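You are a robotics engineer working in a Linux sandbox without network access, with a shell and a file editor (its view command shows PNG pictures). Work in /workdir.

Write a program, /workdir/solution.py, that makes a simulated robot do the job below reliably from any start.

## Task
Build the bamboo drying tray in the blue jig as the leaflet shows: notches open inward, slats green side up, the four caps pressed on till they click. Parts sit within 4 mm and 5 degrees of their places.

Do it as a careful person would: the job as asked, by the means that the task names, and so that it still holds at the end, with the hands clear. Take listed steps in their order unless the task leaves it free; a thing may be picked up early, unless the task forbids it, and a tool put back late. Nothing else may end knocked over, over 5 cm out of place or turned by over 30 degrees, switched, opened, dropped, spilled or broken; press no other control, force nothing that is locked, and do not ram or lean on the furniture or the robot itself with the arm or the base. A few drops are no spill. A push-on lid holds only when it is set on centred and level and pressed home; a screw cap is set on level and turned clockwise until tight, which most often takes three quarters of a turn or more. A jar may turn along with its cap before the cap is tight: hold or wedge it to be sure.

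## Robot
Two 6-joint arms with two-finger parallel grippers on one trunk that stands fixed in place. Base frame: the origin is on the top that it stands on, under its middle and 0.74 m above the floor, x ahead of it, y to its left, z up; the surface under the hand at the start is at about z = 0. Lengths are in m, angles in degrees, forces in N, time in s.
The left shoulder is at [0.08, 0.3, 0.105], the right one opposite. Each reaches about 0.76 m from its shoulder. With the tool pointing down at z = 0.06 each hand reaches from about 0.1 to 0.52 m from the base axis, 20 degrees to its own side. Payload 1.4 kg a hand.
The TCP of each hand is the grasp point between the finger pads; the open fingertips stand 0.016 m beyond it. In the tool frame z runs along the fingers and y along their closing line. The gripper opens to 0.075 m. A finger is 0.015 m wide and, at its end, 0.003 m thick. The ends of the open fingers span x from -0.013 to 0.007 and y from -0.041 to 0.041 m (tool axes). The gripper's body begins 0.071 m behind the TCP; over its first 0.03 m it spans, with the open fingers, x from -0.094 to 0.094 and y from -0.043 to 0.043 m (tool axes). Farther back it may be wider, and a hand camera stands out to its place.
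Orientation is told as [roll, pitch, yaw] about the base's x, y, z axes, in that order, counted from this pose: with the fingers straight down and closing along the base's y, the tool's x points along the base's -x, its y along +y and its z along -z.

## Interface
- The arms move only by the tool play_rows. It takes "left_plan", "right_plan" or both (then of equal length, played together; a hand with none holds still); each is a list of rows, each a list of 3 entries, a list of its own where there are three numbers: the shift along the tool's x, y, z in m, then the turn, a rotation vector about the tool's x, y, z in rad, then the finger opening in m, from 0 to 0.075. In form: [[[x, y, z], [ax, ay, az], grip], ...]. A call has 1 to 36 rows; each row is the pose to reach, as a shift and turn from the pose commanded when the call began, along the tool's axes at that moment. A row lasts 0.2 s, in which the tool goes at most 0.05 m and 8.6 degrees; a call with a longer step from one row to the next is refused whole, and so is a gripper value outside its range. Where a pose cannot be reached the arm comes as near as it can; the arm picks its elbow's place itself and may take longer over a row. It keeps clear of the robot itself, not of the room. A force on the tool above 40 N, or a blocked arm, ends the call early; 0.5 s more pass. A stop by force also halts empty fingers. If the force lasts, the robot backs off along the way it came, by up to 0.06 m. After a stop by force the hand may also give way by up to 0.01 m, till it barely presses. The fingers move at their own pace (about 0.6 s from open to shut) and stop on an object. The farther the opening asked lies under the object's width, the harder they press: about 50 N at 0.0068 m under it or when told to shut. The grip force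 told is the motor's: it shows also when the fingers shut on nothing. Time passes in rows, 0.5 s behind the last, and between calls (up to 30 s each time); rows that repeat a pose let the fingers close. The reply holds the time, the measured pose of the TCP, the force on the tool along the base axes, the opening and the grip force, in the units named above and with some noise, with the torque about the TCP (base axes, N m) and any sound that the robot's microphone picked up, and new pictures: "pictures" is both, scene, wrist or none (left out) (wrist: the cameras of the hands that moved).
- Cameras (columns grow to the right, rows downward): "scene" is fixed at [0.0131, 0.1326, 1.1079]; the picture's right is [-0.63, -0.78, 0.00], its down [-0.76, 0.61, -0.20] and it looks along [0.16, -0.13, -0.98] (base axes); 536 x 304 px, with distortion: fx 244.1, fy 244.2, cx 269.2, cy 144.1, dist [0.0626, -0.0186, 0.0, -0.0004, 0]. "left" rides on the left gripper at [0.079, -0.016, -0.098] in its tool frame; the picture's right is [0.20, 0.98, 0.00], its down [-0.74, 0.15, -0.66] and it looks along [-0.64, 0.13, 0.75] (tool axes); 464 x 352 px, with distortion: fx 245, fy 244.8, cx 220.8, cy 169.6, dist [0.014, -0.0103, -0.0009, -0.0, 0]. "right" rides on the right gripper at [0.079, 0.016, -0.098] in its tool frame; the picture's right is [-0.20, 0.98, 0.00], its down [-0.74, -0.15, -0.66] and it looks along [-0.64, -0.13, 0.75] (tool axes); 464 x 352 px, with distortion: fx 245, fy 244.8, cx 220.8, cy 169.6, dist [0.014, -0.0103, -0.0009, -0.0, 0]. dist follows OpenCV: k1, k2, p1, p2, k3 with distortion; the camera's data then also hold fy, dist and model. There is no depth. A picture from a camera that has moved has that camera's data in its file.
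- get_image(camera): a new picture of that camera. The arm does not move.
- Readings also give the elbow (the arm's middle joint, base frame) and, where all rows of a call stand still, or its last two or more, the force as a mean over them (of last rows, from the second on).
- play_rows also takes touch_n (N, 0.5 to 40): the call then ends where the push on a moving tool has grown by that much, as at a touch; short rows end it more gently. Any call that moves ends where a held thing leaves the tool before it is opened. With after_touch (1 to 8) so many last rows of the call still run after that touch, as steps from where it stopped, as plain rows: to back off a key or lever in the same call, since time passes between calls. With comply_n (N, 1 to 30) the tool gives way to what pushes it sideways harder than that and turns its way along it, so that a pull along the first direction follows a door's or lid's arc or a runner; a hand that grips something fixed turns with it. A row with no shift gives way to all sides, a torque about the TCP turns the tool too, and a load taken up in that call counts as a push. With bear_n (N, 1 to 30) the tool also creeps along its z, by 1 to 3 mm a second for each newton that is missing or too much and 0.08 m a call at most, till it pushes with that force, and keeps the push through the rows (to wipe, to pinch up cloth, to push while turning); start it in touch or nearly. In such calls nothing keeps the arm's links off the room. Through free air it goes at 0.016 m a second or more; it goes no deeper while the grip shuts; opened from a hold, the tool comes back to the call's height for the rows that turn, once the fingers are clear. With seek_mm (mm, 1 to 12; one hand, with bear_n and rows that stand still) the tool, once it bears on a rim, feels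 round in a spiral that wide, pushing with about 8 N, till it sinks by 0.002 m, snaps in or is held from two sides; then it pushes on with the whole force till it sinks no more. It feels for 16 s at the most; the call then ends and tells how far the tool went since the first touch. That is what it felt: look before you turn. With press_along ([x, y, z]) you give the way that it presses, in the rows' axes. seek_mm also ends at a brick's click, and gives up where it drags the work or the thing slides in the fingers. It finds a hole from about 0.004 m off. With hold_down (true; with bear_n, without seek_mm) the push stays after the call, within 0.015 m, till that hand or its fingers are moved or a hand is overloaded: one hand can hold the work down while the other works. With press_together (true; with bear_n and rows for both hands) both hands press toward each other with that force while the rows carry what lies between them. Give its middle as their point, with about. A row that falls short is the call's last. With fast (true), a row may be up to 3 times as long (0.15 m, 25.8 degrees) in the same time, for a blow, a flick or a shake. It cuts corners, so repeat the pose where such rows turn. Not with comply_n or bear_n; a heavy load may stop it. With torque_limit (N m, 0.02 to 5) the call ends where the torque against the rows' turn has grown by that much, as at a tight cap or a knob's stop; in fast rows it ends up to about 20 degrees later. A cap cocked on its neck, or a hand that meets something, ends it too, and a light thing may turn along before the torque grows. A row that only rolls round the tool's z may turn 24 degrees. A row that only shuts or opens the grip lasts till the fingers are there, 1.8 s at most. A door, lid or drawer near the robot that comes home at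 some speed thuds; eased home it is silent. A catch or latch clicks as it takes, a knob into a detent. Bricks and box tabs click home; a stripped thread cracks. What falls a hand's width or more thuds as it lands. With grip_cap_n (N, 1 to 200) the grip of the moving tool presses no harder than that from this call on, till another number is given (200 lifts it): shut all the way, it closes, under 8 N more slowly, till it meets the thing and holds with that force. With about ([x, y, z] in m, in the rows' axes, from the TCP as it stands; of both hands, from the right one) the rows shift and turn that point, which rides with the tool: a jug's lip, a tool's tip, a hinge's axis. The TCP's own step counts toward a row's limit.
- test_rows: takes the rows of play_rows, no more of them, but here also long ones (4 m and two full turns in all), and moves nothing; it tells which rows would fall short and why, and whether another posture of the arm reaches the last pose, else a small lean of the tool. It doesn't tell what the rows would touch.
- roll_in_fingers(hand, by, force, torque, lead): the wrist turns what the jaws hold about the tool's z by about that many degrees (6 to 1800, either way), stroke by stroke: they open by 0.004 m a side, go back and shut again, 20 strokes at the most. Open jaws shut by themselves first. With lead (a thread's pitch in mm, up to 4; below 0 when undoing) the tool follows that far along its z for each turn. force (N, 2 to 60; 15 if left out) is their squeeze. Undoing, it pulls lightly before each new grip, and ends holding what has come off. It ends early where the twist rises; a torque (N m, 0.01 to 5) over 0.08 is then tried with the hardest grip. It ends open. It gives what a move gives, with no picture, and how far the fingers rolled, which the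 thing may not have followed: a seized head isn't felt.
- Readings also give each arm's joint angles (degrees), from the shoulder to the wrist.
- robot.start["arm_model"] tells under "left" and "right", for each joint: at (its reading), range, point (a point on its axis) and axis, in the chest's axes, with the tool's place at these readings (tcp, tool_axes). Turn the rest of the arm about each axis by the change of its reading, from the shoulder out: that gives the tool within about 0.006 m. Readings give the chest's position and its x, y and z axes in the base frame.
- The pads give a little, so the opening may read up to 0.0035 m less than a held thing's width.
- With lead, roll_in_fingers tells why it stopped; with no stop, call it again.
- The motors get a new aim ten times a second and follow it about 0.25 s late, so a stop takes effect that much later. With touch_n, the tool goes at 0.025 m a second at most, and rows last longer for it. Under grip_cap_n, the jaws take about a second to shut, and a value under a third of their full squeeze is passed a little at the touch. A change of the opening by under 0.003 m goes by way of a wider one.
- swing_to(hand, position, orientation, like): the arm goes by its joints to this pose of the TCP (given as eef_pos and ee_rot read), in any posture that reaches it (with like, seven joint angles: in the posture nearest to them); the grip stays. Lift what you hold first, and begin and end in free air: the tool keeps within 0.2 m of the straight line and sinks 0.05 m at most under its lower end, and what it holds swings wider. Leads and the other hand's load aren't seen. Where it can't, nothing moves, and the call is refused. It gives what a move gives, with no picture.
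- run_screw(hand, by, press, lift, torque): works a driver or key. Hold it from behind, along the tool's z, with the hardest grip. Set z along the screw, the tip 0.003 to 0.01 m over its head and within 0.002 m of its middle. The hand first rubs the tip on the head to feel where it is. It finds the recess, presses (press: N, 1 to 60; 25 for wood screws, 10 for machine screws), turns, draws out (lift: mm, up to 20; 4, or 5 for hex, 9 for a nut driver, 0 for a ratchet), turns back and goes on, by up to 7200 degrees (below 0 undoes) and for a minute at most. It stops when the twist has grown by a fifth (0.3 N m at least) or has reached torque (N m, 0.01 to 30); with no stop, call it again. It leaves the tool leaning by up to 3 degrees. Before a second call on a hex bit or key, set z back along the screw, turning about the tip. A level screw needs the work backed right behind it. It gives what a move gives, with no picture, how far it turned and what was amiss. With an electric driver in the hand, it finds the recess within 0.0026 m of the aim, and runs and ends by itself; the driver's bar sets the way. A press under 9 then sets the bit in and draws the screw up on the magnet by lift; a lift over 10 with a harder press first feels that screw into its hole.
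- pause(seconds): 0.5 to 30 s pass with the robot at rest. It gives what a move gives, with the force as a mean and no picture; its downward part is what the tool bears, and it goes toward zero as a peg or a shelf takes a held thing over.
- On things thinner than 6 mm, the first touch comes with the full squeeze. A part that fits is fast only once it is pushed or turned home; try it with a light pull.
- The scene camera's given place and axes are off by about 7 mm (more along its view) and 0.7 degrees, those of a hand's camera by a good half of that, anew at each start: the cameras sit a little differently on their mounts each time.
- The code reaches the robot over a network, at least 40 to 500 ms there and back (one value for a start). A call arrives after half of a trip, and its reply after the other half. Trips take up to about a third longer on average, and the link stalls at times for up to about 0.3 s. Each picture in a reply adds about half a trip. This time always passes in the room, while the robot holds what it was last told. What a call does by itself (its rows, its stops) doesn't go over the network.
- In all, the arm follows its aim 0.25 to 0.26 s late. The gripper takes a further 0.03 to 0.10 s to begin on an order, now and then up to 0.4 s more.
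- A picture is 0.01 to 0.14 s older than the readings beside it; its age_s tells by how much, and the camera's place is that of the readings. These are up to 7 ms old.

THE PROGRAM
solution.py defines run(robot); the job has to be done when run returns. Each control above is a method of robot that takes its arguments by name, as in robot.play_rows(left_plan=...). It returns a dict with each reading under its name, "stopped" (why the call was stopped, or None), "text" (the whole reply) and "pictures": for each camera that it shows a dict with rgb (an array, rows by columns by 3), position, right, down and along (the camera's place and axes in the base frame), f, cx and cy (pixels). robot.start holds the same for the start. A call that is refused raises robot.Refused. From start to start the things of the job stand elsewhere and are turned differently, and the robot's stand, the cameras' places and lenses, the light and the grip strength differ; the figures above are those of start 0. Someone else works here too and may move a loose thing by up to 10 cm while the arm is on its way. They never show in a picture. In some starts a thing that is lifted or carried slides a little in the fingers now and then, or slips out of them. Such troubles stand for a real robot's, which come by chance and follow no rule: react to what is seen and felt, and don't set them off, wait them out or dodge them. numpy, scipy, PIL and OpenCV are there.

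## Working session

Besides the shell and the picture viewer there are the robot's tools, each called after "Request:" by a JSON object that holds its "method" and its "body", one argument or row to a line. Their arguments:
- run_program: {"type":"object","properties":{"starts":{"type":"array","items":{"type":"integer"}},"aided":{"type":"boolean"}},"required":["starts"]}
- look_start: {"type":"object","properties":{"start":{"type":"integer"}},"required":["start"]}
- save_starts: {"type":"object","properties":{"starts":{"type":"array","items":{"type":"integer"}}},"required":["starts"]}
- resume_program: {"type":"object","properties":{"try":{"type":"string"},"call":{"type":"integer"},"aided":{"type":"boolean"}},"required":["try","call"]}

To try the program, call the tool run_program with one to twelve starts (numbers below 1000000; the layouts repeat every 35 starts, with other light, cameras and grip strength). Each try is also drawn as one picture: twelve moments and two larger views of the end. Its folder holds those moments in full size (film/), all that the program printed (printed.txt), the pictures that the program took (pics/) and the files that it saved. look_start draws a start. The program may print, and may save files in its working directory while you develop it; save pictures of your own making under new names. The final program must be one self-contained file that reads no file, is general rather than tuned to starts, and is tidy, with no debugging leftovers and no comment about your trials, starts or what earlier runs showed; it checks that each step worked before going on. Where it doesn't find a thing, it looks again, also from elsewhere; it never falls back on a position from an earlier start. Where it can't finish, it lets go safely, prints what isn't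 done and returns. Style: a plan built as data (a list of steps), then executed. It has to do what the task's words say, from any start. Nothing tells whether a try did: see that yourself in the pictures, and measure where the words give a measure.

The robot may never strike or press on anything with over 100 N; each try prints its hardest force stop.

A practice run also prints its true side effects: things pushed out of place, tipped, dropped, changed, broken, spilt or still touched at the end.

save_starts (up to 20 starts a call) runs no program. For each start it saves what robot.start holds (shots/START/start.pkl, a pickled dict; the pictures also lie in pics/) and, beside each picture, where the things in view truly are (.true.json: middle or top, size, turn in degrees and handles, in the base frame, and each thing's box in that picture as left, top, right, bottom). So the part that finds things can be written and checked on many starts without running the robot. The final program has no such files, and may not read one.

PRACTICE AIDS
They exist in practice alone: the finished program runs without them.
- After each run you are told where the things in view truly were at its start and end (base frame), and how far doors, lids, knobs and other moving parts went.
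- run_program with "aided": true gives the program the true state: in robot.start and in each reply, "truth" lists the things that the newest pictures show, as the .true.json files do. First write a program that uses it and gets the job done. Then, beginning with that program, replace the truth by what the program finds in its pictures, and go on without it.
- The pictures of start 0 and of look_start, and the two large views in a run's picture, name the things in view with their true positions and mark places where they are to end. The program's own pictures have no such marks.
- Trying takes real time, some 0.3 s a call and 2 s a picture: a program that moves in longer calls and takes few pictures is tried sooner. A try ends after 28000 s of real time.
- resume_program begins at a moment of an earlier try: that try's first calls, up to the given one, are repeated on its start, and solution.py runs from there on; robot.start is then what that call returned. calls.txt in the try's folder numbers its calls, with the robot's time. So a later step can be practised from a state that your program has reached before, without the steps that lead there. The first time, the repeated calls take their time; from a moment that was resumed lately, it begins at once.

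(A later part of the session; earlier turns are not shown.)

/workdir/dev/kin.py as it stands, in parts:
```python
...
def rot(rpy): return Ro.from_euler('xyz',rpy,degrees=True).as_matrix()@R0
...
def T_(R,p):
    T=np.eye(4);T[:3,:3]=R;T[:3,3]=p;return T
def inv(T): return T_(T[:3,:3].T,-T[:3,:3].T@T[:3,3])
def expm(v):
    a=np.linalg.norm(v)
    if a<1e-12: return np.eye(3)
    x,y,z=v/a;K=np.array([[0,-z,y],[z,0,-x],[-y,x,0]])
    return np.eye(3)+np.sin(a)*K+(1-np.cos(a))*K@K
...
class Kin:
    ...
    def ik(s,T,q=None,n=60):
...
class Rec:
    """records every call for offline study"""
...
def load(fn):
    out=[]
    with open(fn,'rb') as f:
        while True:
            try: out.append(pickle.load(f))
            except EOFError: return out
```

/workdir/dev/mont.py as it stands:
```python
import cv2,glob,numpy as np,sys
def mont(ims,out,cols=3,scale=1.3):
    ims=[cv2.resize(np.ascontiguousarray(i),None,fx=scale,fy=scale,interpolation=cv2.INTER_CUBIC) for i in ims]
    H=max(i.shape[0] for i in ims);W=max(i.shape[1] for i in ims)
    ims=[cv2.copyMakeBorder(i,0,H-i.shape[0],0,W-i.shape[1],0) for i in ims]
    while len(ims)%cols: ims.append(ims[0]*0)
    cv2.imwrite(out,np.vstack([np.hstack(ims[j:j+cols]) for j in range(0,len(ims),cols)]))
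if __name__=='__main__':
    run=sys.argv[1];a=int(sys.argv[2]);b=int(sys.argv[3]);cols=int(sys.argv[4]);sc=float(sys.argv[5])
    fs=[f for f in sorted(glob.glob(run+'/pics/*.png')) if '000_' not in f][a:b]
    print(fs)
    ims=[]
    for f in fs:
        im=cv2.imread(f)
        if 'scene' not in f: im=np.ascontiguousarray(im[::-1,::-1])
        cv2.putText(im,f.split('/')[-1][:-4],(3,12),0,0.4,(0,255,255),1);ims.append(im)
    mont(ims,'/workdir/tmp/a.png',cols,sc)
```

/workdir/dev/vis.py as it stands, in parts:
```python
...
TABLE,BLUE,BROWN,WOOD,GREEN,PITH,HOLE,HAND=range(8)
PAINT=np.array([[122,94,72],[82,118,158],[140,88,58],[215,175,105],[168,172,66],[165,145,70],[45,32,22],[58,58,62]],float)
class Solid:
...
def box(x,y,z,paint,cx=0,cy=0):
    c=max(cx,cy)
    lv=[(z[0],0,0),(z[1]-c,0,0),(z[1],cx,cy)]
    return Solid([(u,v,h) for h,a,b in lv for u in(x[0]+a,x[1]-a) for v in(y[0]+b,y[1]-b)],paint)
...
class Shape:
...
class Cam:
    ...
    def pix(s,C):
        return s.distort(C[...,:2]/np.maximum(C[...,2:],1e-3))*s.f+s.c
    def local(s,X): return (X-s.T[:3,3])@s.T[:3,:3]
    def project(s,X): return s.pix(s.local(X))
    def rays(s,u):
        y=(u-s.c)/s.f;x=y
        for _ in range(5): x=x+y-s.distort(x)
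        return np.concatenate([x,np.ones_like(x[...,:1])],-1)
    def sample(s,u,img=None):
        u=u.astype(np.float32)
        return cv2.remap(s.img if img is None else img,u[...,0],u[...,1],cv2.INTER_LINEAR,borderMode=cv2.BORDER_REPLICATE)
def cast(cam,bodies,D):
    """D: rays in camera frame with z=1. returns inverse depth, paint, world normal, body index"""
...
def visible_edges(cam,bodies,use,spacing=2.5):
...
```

View /workdir/tmp/a.png

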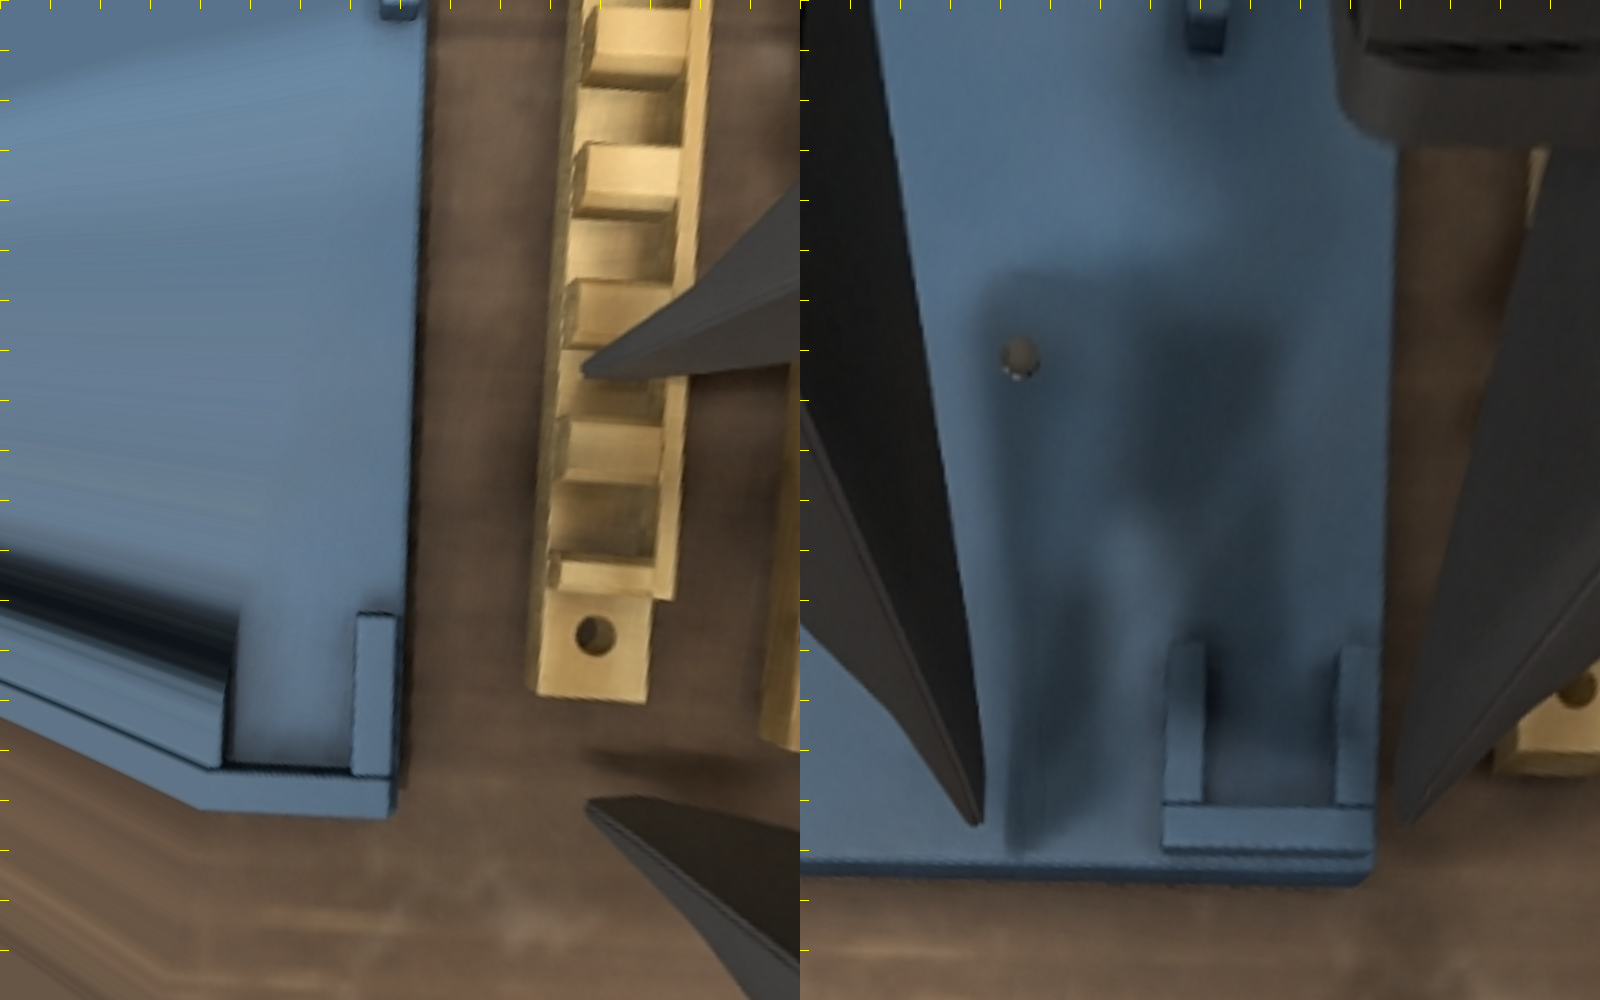

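```bash
cd /workdir; cat > solution.py <<'E'
import sys; sys.path.insert(0,'/workdir/dev')
from shapes import *
from kin import *
def run(robot):
    robot=Rec(robot)
    K={h:Kin(robot.start,h) for h in('left','right')}
    def go(h,p,rpy,pic=True):
        try:
            r=robot.swing_to(hand=h,position=list(p),orientation=list(rpy))
            if pic: robot.get_image(camera=h)
            return r
        except robot.Refused as e:
            print('refused',p,rpy,e,K[h].ik(T_(rot(rpy),p))[1])
    rng=np.random.default_rng(int(robot.start['pictures']['scene']['f']))
    robot.get_image(camera='scene')
    for h,s in(('right',-1),('left',1)):
        n=0
        while n<36:
            p=np.array([rng.uniform(0.2,0.48),s*rng.uniform(-0.08,0.28),rng.uniform(0.085,0.14)])
            az=np.degrees(np.arctan2(p[1]-s*0.3,p[0]-0.06))
            rpy=[rng.uniform(-5,5),rng.uniform(-30,10),az+rng.uniform(-100,100)]
            q,e=K[h].ik(T_(rot(rpy),p))
            if e>1e-4 or q[2]<0.4: continue
            go(h,p,rpy);n+=1
        go(h,[0.3,s*0.04,0.07],[0,0,-s*50],False)
        for g in(0.075,0.05,0.03,0.022,0.013,0.0,0.075):
            robot.play_rows(**{h+'_plan':[[[0,0,0],[0,0,0],g]]*3},pictures='wrist')
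        go(h,[0.33,s*0.3,0.12],[0,0,0],False)
    go('left',[0.33,0.10,0.12],[0,0,0],False)
    go('right',[0.33,-0.10,0.14],[0,-50,80])
    go('right',[0.30,-0.06,0.18],[0,-60,75])
    go('left',[0.33,0.10,0.12],[0,-45,0],False)
    go('right',[0.28,-0.08,0.12],[0,-50,80])
    go('left',[0.33,0.12,0.12],[0,0,-90],False)
    go('right',[0.33,-0.15,0.14],[0,-50,80])
    robot.get_image(camera='scene')
E
```

```text
(no output)
```

Request:
{"method": "run_program", "body": {
  "starts": [1,4,13],
  "aided": true
}}

```text
start 1: the program ran to its end; ended at 197 s after 175 calls; force stops 0; side effects: none; picture: runs/006_start1/film.png
truly, at the start (base frame, m): pinned foot batten middle [0.473, 0.016, 0.028], turned -5.0 degrees; notched rail middle [0.4, -0.203, 0.009], turned -2.0 degrees; brown cover strip middle [0.379, -0.314, 0.005], turned 1.0 degrees; pinned foot batten middle [0.528, 0.011, 0.028], turned 0.0 degrees; notched rail middle [0.39, -0.257, 0.009], turned -3.0 degrees; brown cover strip middle [0.363, -0.36, 0.005], turned -2.0 degrees; green bamboo slat middle [0.229, 0.254, 0.005], turned -1.0 degrees; green bamboo slat middle [0.279, 0.289, 0.005], turned -9.0 degrees; green bamboo slat middle [0.33, 0.253, 0.005], turned -2.0 degrees; green bamboo slat middle [0.365, 0.263, 0.005], turned -1.0 degrees; green bamboo slat middle [0.422, 0.253, 0.005], turned -2.0 degrees; green bamboo slat middle [0.141, 0.217, 0.005], turned -173.0 degrees; green bamboo slat middle [0.608, 0.128, 0.005], turned 174.0 degrees; green bamboo slat middle [0.502, 0.268, 0.005], turned 17.0 degrees; green bamboo slat middle [0.614, 0.377, 0.005], turned 126.0 degrees; bamboo pin cap middle [0.696, -0.232, 0.01], turned -121.0 degrees
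truly, at the end (base frame, m): pinned foot batten middle [0.473, 0.016, 0.028], turned -5.0 degrees; notched rail middle [0.4, -0.203, 0.009], turned -2.0 degrees; brown cover strip middle [0.379, -0.314, 0.005], turned 1.0 degrees; pinned foot batten middle [0.528, 0.011, 0.028], turned 0.0 degrees; notched rail middle [0.39, -0.257, 0.009], turned -3.0 degrees; brown cover strip middle [0.363, -0.36, 0.005], turned -2.0 degrees; green bamboo slat middle [0.229, 0.254, 0.005], turned -1.0 degrees; green bamboo slat middle [0.279, 0.289, 0.005], turned -9.0 degrees; green bamboo slat middle [0.33, 0.253, 0.005], turned -2.0 degrees; green bamboo slat middle [0.365, 0.263, 0.005], turned -1.0 degrees; green bamboo slat middle [0.422, 0.253, 0.005], turned -2.0 degrees; green bamboo slat middle [0.141, 0.217, 0.005], turned -173.0 degrees; green bamboo slat middle [0.608, 0.128, 0.005], turned 174.0 degrees; green bamboo slat middle [0.502, 0.268, 0.005], turned 17.0 degrees; green bamboo slat middle [0.614, 0.377, 0.005], turned 126.0 degrees; bamboo pin cap middle [0.696, -0.232, 0.01], turned -121.0 degrees

start 4: the program ran to its end; ended at 195 s after 175 calls; force stops 0; side effects: none; picture: runs/006_start4/film.png
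truly, at the start (base frame, m): pinned foot batten middle [0.43, -0.028, 0.028], turned 3.0 degrees; notched rail middle [0.326, -0.263, 0.009], turned -1.0 degrees; brown cover strip middle [0.319, -0.362, 0.005], turned 1.0 degrees; pinned foot batten middle [0.487, -0.025, 0.028], turned 0.0 degrees; notched rail middle [0.283, -0.313, 0.009], turned -2.0 degrees; brown cover strip middle [0.286, -0.41, 0.005], turned 3.0 degrees; green bamboo slat middle [0.136, 0.047, 0.005], turned 7.0 degrees; green bamboo slat middle [0.226, 0.234, 0.005], turned 2.0 degrees; green bamboo slat middle [0.274, 0.211, 0.005], turned -1.0 degrees; green bamboo slat middle [0.323, 0.216, 0.005], turned -4.0 degrees; green bamboo slat middle [0.364, 0.218, 0.005], turned 5.0 degrees; green bamboo slat middle [0.424, 0.215, 0.005], turned -16.0 degrees; green bamboo slat middle [0.48, 0.099, 0.005], turned -90.0 degrees; green bamboo slat middle [0.49, 0.263, 0.005], turned -9.0 degrees; green bamboo slat middle [0.596, 0.277, 0.005], turned 53.0 degrees; bamboo pin cap middle [0.427, -0.187, 0.01], turned -131.0 degrees
truly, at the end (base frame, m): pinned foot batten middle [0.43, -0.028, 0.028], turned 3.0 degrees; notched rail middle [0.326, -0.263, 0.009], turned -1.0 degrees; brown cover strip middle [0.319, -0.362, 0.005], turned 1.0 degrees; pinned foot batten middle [0.487, -0.025, 0.028], turned 0.0 degrees; notched rail middle [0.283, -0.313, 0.009], turned -2.0 degrees; brown cover strip middle [0.286, -0.41, 0.005], turned 3.0 degrees; green bamboo slat middle [0.136, 0.047, 0.005], turned 7.0 degrees; green bamboo slat middle [0.226, 0.234, 0.005], turned 2.0 degrees; green bamboo slat middle [0.274, 0.211, 0.005], turned -1.0 degrees; green bamboo slat middle [0.323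, 0.216, 0.005], turned -4.0 degrees; green bamboo slat middle [0.364, 0.218, 0.005], turned 5.0 degrees; green bamboo slat middle [0.424, 0.215, 0.005], turned -16.0 degrees; green bamboo slat middle [0.48, 0.099, 0.005], turned -90.0 degrees; green bamboo slat middle [0.49, 0.263, 0.005], turned -9.0 degrees; green bamboo slat middle [0.596, 0.277, 0.005], turned 53.0 degrees; bamboo pin cap middle [0.561, -0.006, 0.01], turned 133.0 degrees

start 13: the program ran to its end; ended at 157 s after 175 calls; force stops 0; side effects: none; picture: runs/006_start13/film.png
truly, at the start (base frame, m): pinned foot batten middle [0.484, 0.022, 0.028], turned -1.0 degrees; notched rail middle [0.409, -0.21, 0.009], turned -2.0 degrees; brown cover strip middle [0.358, -0.32, 0.005], turned 0.0 degrees; pinned foot batten middle [0.556, 0.048, 0.028], turned 2.0 degrees; notched rail middle [0.404, -0.255, 0.009], turned -1.0 degrees; brown cover strip middle [0.376, -0.357, 0.005], turned 0.0 degrees; green bamboo slat middle [0.189, 0.302, 0.005], turned 128.0 degrees; green bamboo slat middle [0.279, 0.246, 0.005], turned -1.0 degrees; green bamboo slat middle [0.315, 0.292, 0.005], turned 3.0 degrees; green bamboo slat middle [0.352, 0.307, 0.005], turned 0.0 degrees; green bamboo slat middle [0.415, 0.262, 0.005], turned -3.0 degrees; green bamboo slat middle [0.451, 0.263, 0.005], turned -1.0 degrees; green bamboo slat middle [0.498, 0.224, 0.005], turned 178.0 degrees; green bamboo slat middle [0.608, 0.204, 0.005], turned -1.0 degrees; green bamboo slat middle [0.674, 0.314, 0.005], turned -91.0 degrees; bamboo pin cap middle [0.54, -0.13, 0.01], turned -157.0 degrees
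truly, at the end (base frame, m): pinned foot batten middle [0.484, 0.022, 0.028], turned -1.0 degrees; notched rail middle [0.409, -0.21, 0.009], turned -2.0 degrees; brown cover strip middle [0.358, -0.32, 0.005], turned 0.0 degrees; pinned foot batten middle [0.556, 0.048, 0.028], turned 2.0 degrees; notched rail middle [0.404, -0.255, 0.009], turned -1.0 degrees; brown cover strip middle [0.376, -0.357, 0.005], turned 0.0 degrees; green bamboo slat middle [0.189, 0.302, 0.005], turned 128.0 degrees; green bamboo slat middle [0.279, 0.246, 0.005], turned -1.0 degrees; green bamboo slat middle [0.315, 0.292, 0.005], turned 3.0 degrees; green bamboo slat middle [0.352, 0.307, 0.005], turned 0.0 degrees; green bamboo slat middle [0.415, 0.262, 0.005], turned -3.0 degrees; green bamboo slat middle [0.451, 0.263, 0.005], turned -1.0 degrees; green bamboo slat middle [0.498, 0.224, 0.005], turned 178.0 degrees; green bamboo slat middle [0.608, 0.204, 0.005], turned -1.0 degrees; green bamboo slat middle [0.674, 0.314, 0.005], turned -91.0 degrees; bamboo pin cap middle [0.54, -0.13, 0.01], turned -157.0 degrees
```

```bash
cd /workdir; ls runs/006_start1/pics/*.png | wc -l; python3 dev/mont.py runs/006_start13 87 91 2 1.7
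```

```text
95
['runs/006_start13/pics/190_right.png', 'runs/006_start13/pics/192_right.png', 'runs/006_start13/pics/195_right.png', 'runs/006_start13/pics/199_right.png']
```

View /workdir/tmp/a.png

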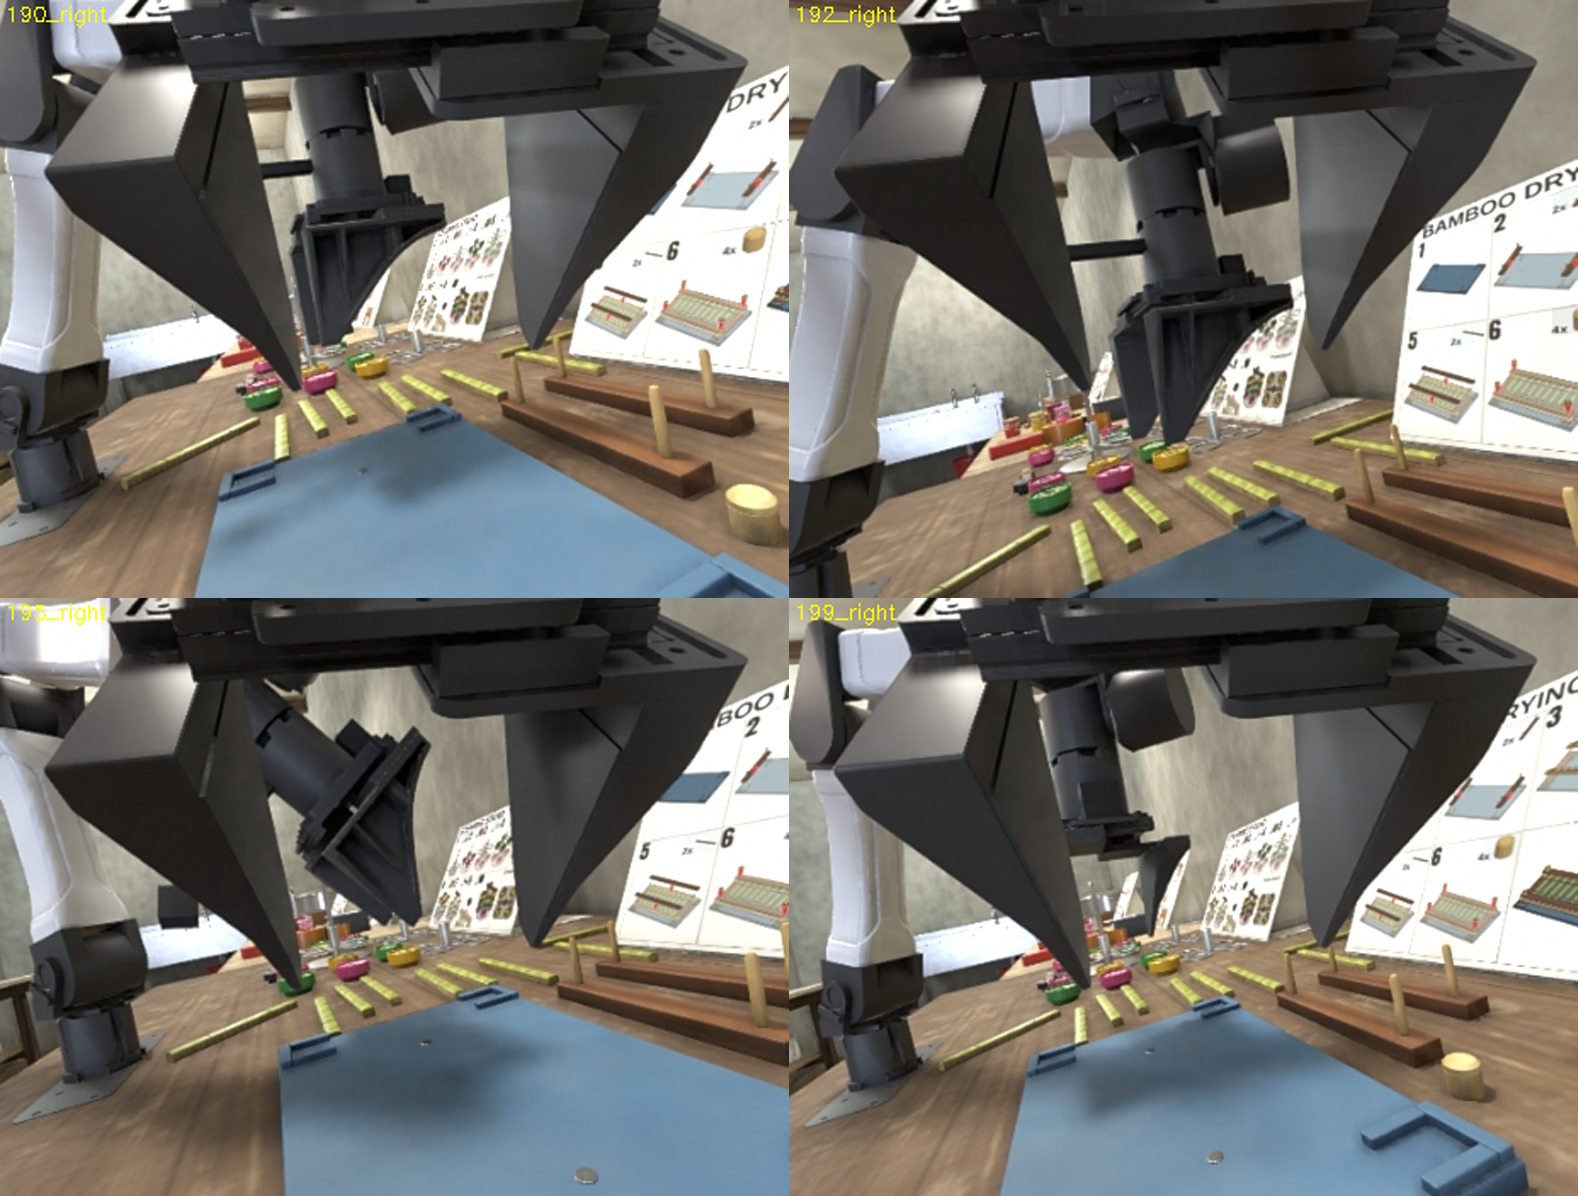

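```bash
cd /workdir/dev; python3 - <<'E'
from kin import *
import cv2
from mont import mont
L=load('../runs/006_start13/log.pkl')
P=[(k,r) for n,k,r in L if n=='play_rows']
ims=[]
for i in (0,3,7,10):
    k,r=P[i];h='right' if i<7 else 'left';print(r[h+'_gripper_width'])
    im=np.ascontiguousarray(r['pictures'][h]['rgb'][::-1,::-1,::-1][:260])
    im=(255*(im/255.)**0.6).astype(np.uint8)
    im=cv2.resize(im,None,fx=2,fy=2,interpolation=cv2.INTER_CUBIC)
    for x in range(0,928,100):
        for y in range(0,520,100): cv2.drawMarker(im,(x,y),(0,0,255),0,7)
    ims.append(im)
mont(ims,'../tmp/a.png',2,1)
E
```

```text
0.075
0.0219
0.0748
0.0219
```

View /workdir/tmp/a.png

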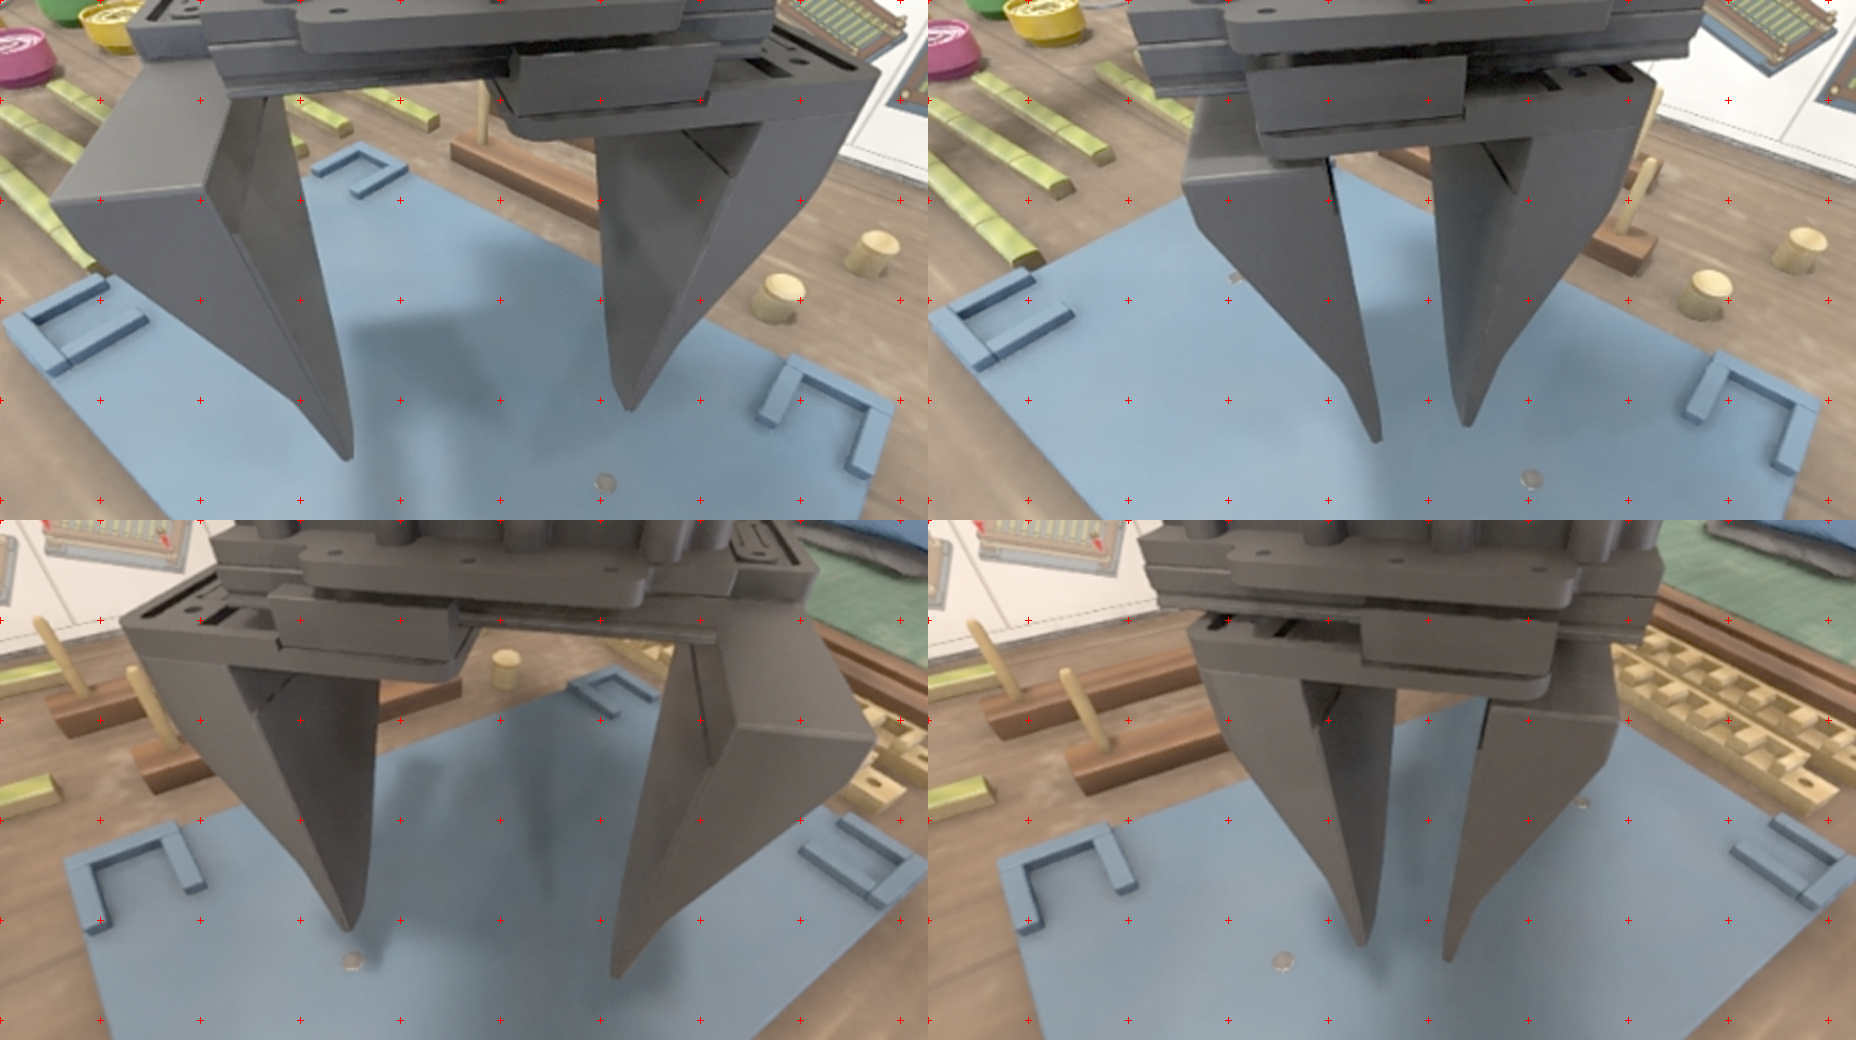

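```bash
cd /workdir/dev; python3 - <<'E'
from kin import *
from vis import *
L=load('../runs/006_start13/log.pkl')
P=[(k,r) for n,k,r in L if n=='play_rows']
def tri(h,r,a,b,sgn):
    c=Cam(r['pictures'][h]);Tt=T_(rot(r[h+'_ee_rot']),r[h+'_eef_pos']);M=inv(Tt)@c.T
    A=[];B=[]
    for u,w in((a,.075),(b,.022)):
        u=np.array([463,351])-((np.array(u,float)+.5)/2-.5)
        d=M[:3,:3]@c.rays(u);d/=np.linalg.norm(d);o=M[:3,3]-[0,sgn*w/2,0]
        Q=np.eye(3)-np.outer(d,d);A.append(Q);B.append(Q@o)
    x,res,_,_=np.linalg.lstsq(np.vstack(A),np.hstack(B),rcond=None)
    return np.round(x*1000,1),np.round(np.sqrt(res)*1000,1),M
r=P[0][1]
for nm,a,b,s in [('A tip',(349,460),(450,441),1),('A knee',(297,403),(415,384),1),('A up',(82,248),(271,228),1),('A top',(54,202),(254,183),1),('A in',(204,188),(399,166),1),
 ('B tip',(631,410),(540,426),-1),('B knee',(678,345),(578,357),-1),('B up',(797,214),(676,228),-1),('B plate',(880,70),(725,80),-1),('B plate in',(520,138),(337,158),-1),('B front',(614,380),(525,397),-1)]:
    print(nm,*tri('right',r,a,b,s)[:2])
print(tri('right',r,a,b,s)[2])
r=P[7][1]
for nm,a,b,s in [('A tip',(616,456),(520,440),-1),('A up',(841,258),(680,243),-1),('A top',(873,218),(690,198),-1),('A in',(737,208),(565,182),-1),
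 ('B tip',(347,410),(435,425),1),('B plate',(122,104),(260,113),1),('B plate in',(450,160),(618,175),1),('B front',(364,378),(447,395),1)]:
    print(nm,*tri('left',r,a,b,s)[:2])
print(tri('left',r,a,b,s)[2])
E
```

```text
A tip [ 9.   0.2 15.4] [0.2]
A knee [ 6.7  6.8 -8. ] [0.]
A up [  8.9  24.4 -53.7] [0.1]
A top [  7.   24.9 -60.2] [0.1]
A in [ 10.9   3.8 -62.3] [0.3]
B tip [ 9.  -2.7 15.5] [0.]
B knee [  5.6 -11.5  -6.4] [0.7]
B up [  5.6 -26.2 -41.7] [0.2]
B plate [  9.1 -23.3 -69.6] [0.2]
B plate in [  9.6  34.2 -64.1] [0.3]
B front [ 0.4 -0.5 12.4] [0.4]
[[-0.20413182 -0.73885839 -0.64219817  0.07944586]
 [ 0.97894066 -0.15251326 -0.13570147  0.0166487 ]
 [ 0.00232044 -0.65637488  0.75443133 -0.09699199]
 [ 0.          0.          0.          1.        ]]
A tip [ 3.9 -0.2 19.8] [0.2]
A up [ -0.8 -24.7 -46.3] [0.4]
A top [  3.4 -22.8 -56.9] [0.1]
A in [  4.8  -3.2 -57.6] [0.9]
B tip [ 4.8  2.2 18.6] [0.1]
B plate [  2.   27.  -63.1] [0.4]
B plate in [  5.1 -33.1 -60.3] [0.2]
B front [-7.   1.7 18.7] [0.7]
[[ 2.01185196e-01 -7.37552252e-01 -6.44624846e-01  7.88398717e-02]
 [ 9.79552979e-01  1.51945998e-01  1.31864984e-01 -1.63941936e-02]
 [ 6.90849498e-04 -6.57973472e-01  7.53040791e-01 -9.79996686e-02]
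 [ 0.00000000e+00  0.00000000e+00  0.00000000e+00  1.00000000e+00]]
```

```bash
cd /workdir/dev; cat >> vis.py <<'E'
LCC=np.array([[.3,.5,.2],[1,-1,0],[.5,.5,-1]]).T
def lcc(rgb): return np.log(rgb+6.)@LCC
def select(E,k): return {a:(v[:,k] if a in('paint','nor','w','who') else v[k]) for a,v in E.items()}
def expected(E):
    X=lcc(PAINT)[E['paint']];X[...,0]+=np.where(E['paint']>=HOLE,0,-0.55*(1-np.abs(E['nor'][...,2])))
    z=1/np.maximum(E['w'],1e-3);X[...,0]-=0.2*(z>E['z']*1.02+0.003)*(E['paint']!=HAND)
    return X
def prepare(cam,bodies,use,spacing=2.5,margin=2):
    E=visible_edges(cam,bodies,use,spacing);X=expected(E);W=np.array([1,3,3])
    d=np.linalg.norm((X[1]-X[0])*W,axis=1)
    plain=np.linalg.norm((X[2]-X[0])*W,axis=1)+np.linalg.norm((X[3]-X[1])*W,axis=1)<0.35*d
    inner=(E['paint'][0]==HAND)&(E['paint'][1]==HAND)
    ok=E['own']&(d>0.17)&plain&~inner
    E['X0'],E['X1']=X[0],X[1]
    return select(E,ok)
def candidates(cam,E,reach,K=4):
    s=np.arange(-reach-3,reach+3.01,0.5);n=E['n'];t=n[:,::-1]*[1,-1]
    base=E['u'][:,None]+s[None,:,None]*n[:,None]
    p=sum(cam.sample(base+a*t[:,None]) for a in(-1,0,1))/3
    g=p[:,7:-5]-p[:,5:-7];s=s[6:-6]
    A=lcc((p[:,1:-11]+p[:,3:-9])/2);B=lcc((p[:,9:-3]+p[:,11:-1])/2)
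    gl=g.mean(2,keepdims=True);m=np.sqrt(gl[...,0]**2+3*((g-gl)**2).sum(2))
    e=(E['X1']-E['X0'])[:,None];d=B-A
    same=(E['paint'][0]==E['paint'][1])[:,None]
    sc=0.05+0.3*np.linalg.norm(e[...,1:],axis=2)
    cost=((d-e)[...,0]/0.5)**2+((d-e)[...,1:]**2).sum(2)/sc**2
    for O,X,k in((A,E['X0'],0),(B,E['X1'],1)):
        c=(((O-cam.cast-X[:,None])[...,1:]/[0.09,0.16])**2).sum(2)
        cost+=np.minimum(c,np.where(E['paint'][k]==TABLE,3,np.where(E['paint'][k]==HOLE,2,9))[:,None])
    cost+=6*(same&(d[...,0]*e[...,0]<0))
    rel=m/(p[:,6:-6].mean(2)+15)
    peak=np.zeros(m.shape,bool);peak[:,1:-1]=(m[:,1:-1]>m[:,:-2])&(m[:,1:-1]>=m[:,2:])
    q=peak*np.exp(-cost/4)*rel**2/(rel**2+0.06**2)
    j=np.argsort(-q,axis=1)[:,:K].clip(1,len(s)-2);i=np.arange(len(q))[:,None]
    a,b,c=m[i,j-1],m[i,j],m[i,j+1]
    E['s']=s[j]+np.clip(0.25*(a-c)/np.minimum(a-2*b+c,-1e-6),-.5,.5);E['q']=q[i,j];E['A']=A[i,j];E['B']=B[i,j]
    return E
def white(cam,bodies):
    u=np.mgrid[6:cam.size[0]:12,6:cam.size[1]:12].reshape(2,-1).T.astype(float);D=cam.rays(u)
    w,paint,_,_=cast(cam,bodies,D);X=cam.T[:3,3]+(D@cam.T[:3,:3].T)/np.maximum(w,1e-3)[:,None]
    ok=(paint!=HAND)&(w>1)&(X[:,0]>0)&(X[:,0]<0.62)
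    d=lcc(cam.sample(u[None])[0])-lcc(PAINT)[paint]
    ok&=np.abs(d[:,1:]).max(1)<0.35
    cam.cast=np.median(d[ok],0) if ok.sum()>20 else np.zeros(3)
def jac(cam,E,bodies):
    """d(offset along normal)/d(world shift of the sample) and the samples in the world"""
    Ts=np.array([T for _,T in bodies])[E['body']];X=np.einsum('nij,nj->ni',Ts[:,:3,:3],E['P'])+Ts[:,:3,3]
    C=cam.local(X);nf=E['n']*cam.f
    g=np.c_[nf/C[:,2:],-(nf*C[:,:2]).sum(1)/C[:,2]**2]@cam.T[:3,:3].T
    return g,X,((cam.pix(C)-E['u'])*E['n']).sum(1)
def nudge(T,d): return T_(expm(d[3:])@T[:3,:3],T[:3,3]+d[:3])
def draw(cam,bodies,E=None,use=None,scale=2):
    im=cv2.resize(np.ascontiguousarray(cam.rgb[:,:,::-1]),None,fx=scale,fy=scale,interpolation=cv2.INTER_CUBIC)
    if E is None: E=prepare(cam,bodies,range(len(bodies)) if use is None else use)
    g,X,r=jac(cam,E,bodies);u=(cam.project(X)+.5)*scale-.5
    good=((np.abs(E['s']-r[:,None])<1)*E['q']).max(1)>0.1 if 's' in E else np.ones(len(u),bool)
    for a,o in zip(u,good): cv2.circle(im,tuple(np.round(a*4).astype(int)),3,(0,255,0) if o else (0,0,255),-1,cv2.LINE_AA,2)
    return im[::-1,::-1]
E
cat >> shapes.py <<'E'
F=dict(xr=0.007,zt=0.0165,xt=-0.003,t0=0.002,zk=-0.008,tk=0.0068,xk=-0.014,zu=-0.048,tu=0.0245,xu=-0.04)
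def finger(f,s,plate):
    lv=[(f['zt'],f['xt'],f['t0']),(f['zk'],f['xk'],f['tk']),(f['zu'],f['xu'],f['tu']),(-0.063,-0.06,f['tu'])]
    so=[Solid([(x,s*y,z) for z,xf,t in lv[k:k+2] for x in(f['xr'],xf) for y in(0,t)],HAND) for k in range(3)]
    if plate: so.append(box((-0.02,0.007),sorted((-s*0.034,s*0.0255)),(-0.085,-0.0625),HAND))
    else: so.append(box((-0.09,-0.0),sorted((s*0.002,s*0.0255)),(-0.085,-0.0625),HAND))
    return Shape(so)
def hand_shapes(f):
    return {h:(finger(f,1,h=='left'),finger(f,-1,h=='right'),Shape([box((-0.07,0.003),(-0.05,0.05),(-0.15,-0.07),HAND)])) for h in('left','right')}
def hand_bodies(H,Tt,w):
    return [(H[0],Tt@T_(np.eye(3),[0,w/2,0])),(H[1],Tt@T_(np.eye(3),[0,-w/2,0])),(H[2],Tt)]
def mount(h):
    s=1 if h=='right' else -1
    A=np.array([[-0.2035*s,0.979,0],[-0.738,-0.153*s,-0.657],[-0.643,-0.134*s,0.754]]).T
    U,_,V=np.linalg.svd(A);return T_(U@V,[0.079,0.0163*s,-0.0977])
E
cat > cal1.py <<'E'
from kin import *
from shapes import *
from mont import mont
Ms={'left':[],'right':[]}
for i in range(35):
    st=pickle.load(open(f'../shots/{i}/start.pkl','rb'))
    for h in Ms: Ms[h].append(inv(T_(rot(st[h+'_ee_rot']),st[h+'_eef_pos']))@Cam(st['pictures'][h]).T)
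for h in Ms: print(np.mean(Ms[h],0).round(5),np.std(Ms[h],0).max())
def soft(E,r,sig):
    d=E['s']-r[:,None];p=E['q']*np.exp(-.5*(d/sig)**2)/sig;tot=p.sum(1)
    return (p*d).sum(1)/(tot+1e-12),tot/(tot+0.03)
def fit_hand(cam,h,w,H):
    Tt=cam.T@inv(mount(h));cam.cast=np.zeros(3);d=np.zeros(3)
    for reach,sigs in((24,(10,8,6,4,3,2)),(6,(2,1.5,1)),(3,(1,.7,.7))):
        B=hand_bodies(H,Tt@T_(np.eye(3),d),w);white(cam,B)
        E=prepare(cam,B,(0,1));E=select(E,E['P'][:,2]>-0.0628);E=candidates(cam,E,reach)
        for sig in sigs:
            B=hand_bodies(H,Tt@T_(np.eye(3),d),w);g,X,r=jac(cam,E,B);e,wt=soft(E,r,sig);Jm=g@Tt[:3,:3]
            d=d+np.linalg.solve(Jm.T*wt@Jm+np.eye(3)/0.003**2,Jm.T@(wt*e)-d/0.003**2)
    return d,B,E
if __name__=='__main__':
    HS=hand_shapes(F);ims=[]
    for i in range(0,6):
        st=pickle.load(open(f'../shots/{i}/start.pkl','rb'))
        for h in Ms:
            cam=Cam(st['pictures'][h]);d,B,E=fit_hand(cam,h,.075,HS[h]);print(i,h,(d*1000).round(1))
            ims.append(draw(cam,B,E)[:520])
    mont(ims[:6],'../tmp/a.png',2,1)
E
time python3 cal1.py
```

```text
[[ 2.0273e-01 -7.3862e-01 -6.4291e-01  7.8600e-02]
 [ 9.7923e-01  1.5312e-01  1.3287e-01 -1.6270e-02]
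 [ 3.0000e-04 -6.5650e-01  7.5433e-01 -9.7900e-02]
 [ 0.0000e+00  0.0000e+00  0.0000e+00  1.0000e+00]] 0.0010845482002430288
[[-2.0323e-01 -7.3853e-01 -6.4287e-01  7.8640e-02]
 [ 9.7913e-01 -1.5303e-01 -1.3373e-01  1.6390e-02]
 [ 3.9000e-04 -6.5663e-01  7.5421e-01 -9.6900e-02]
 [ 0.0000e+00  0.0000e+00  0.0000e+00  1.0000e+00]] 0.0010637232763450345
0 left [-1.9  1.3  4.1]
0 right [ 5.5 -2.6 -2.7]
1 left [ 7.4  4.  -7.1]
1 right [-2.1  4.   0.6]
2 left [ 1.2 -1.2  0.5]
2 right [-6.4 -1.   4.4]
3 left [-3.   3.2  8.4]
3 right [ 0.9 -6.2  2.4]
4 left [-2.   2.6 -0.3]
4 right [-3.4  2.5  1.1]
5 left [ 1.8 -3.3  0.8]
5 right [-12.6  -1.6   4.3]
real	0m2.893s
user	0m2.530s
sys	0m0.457s
```

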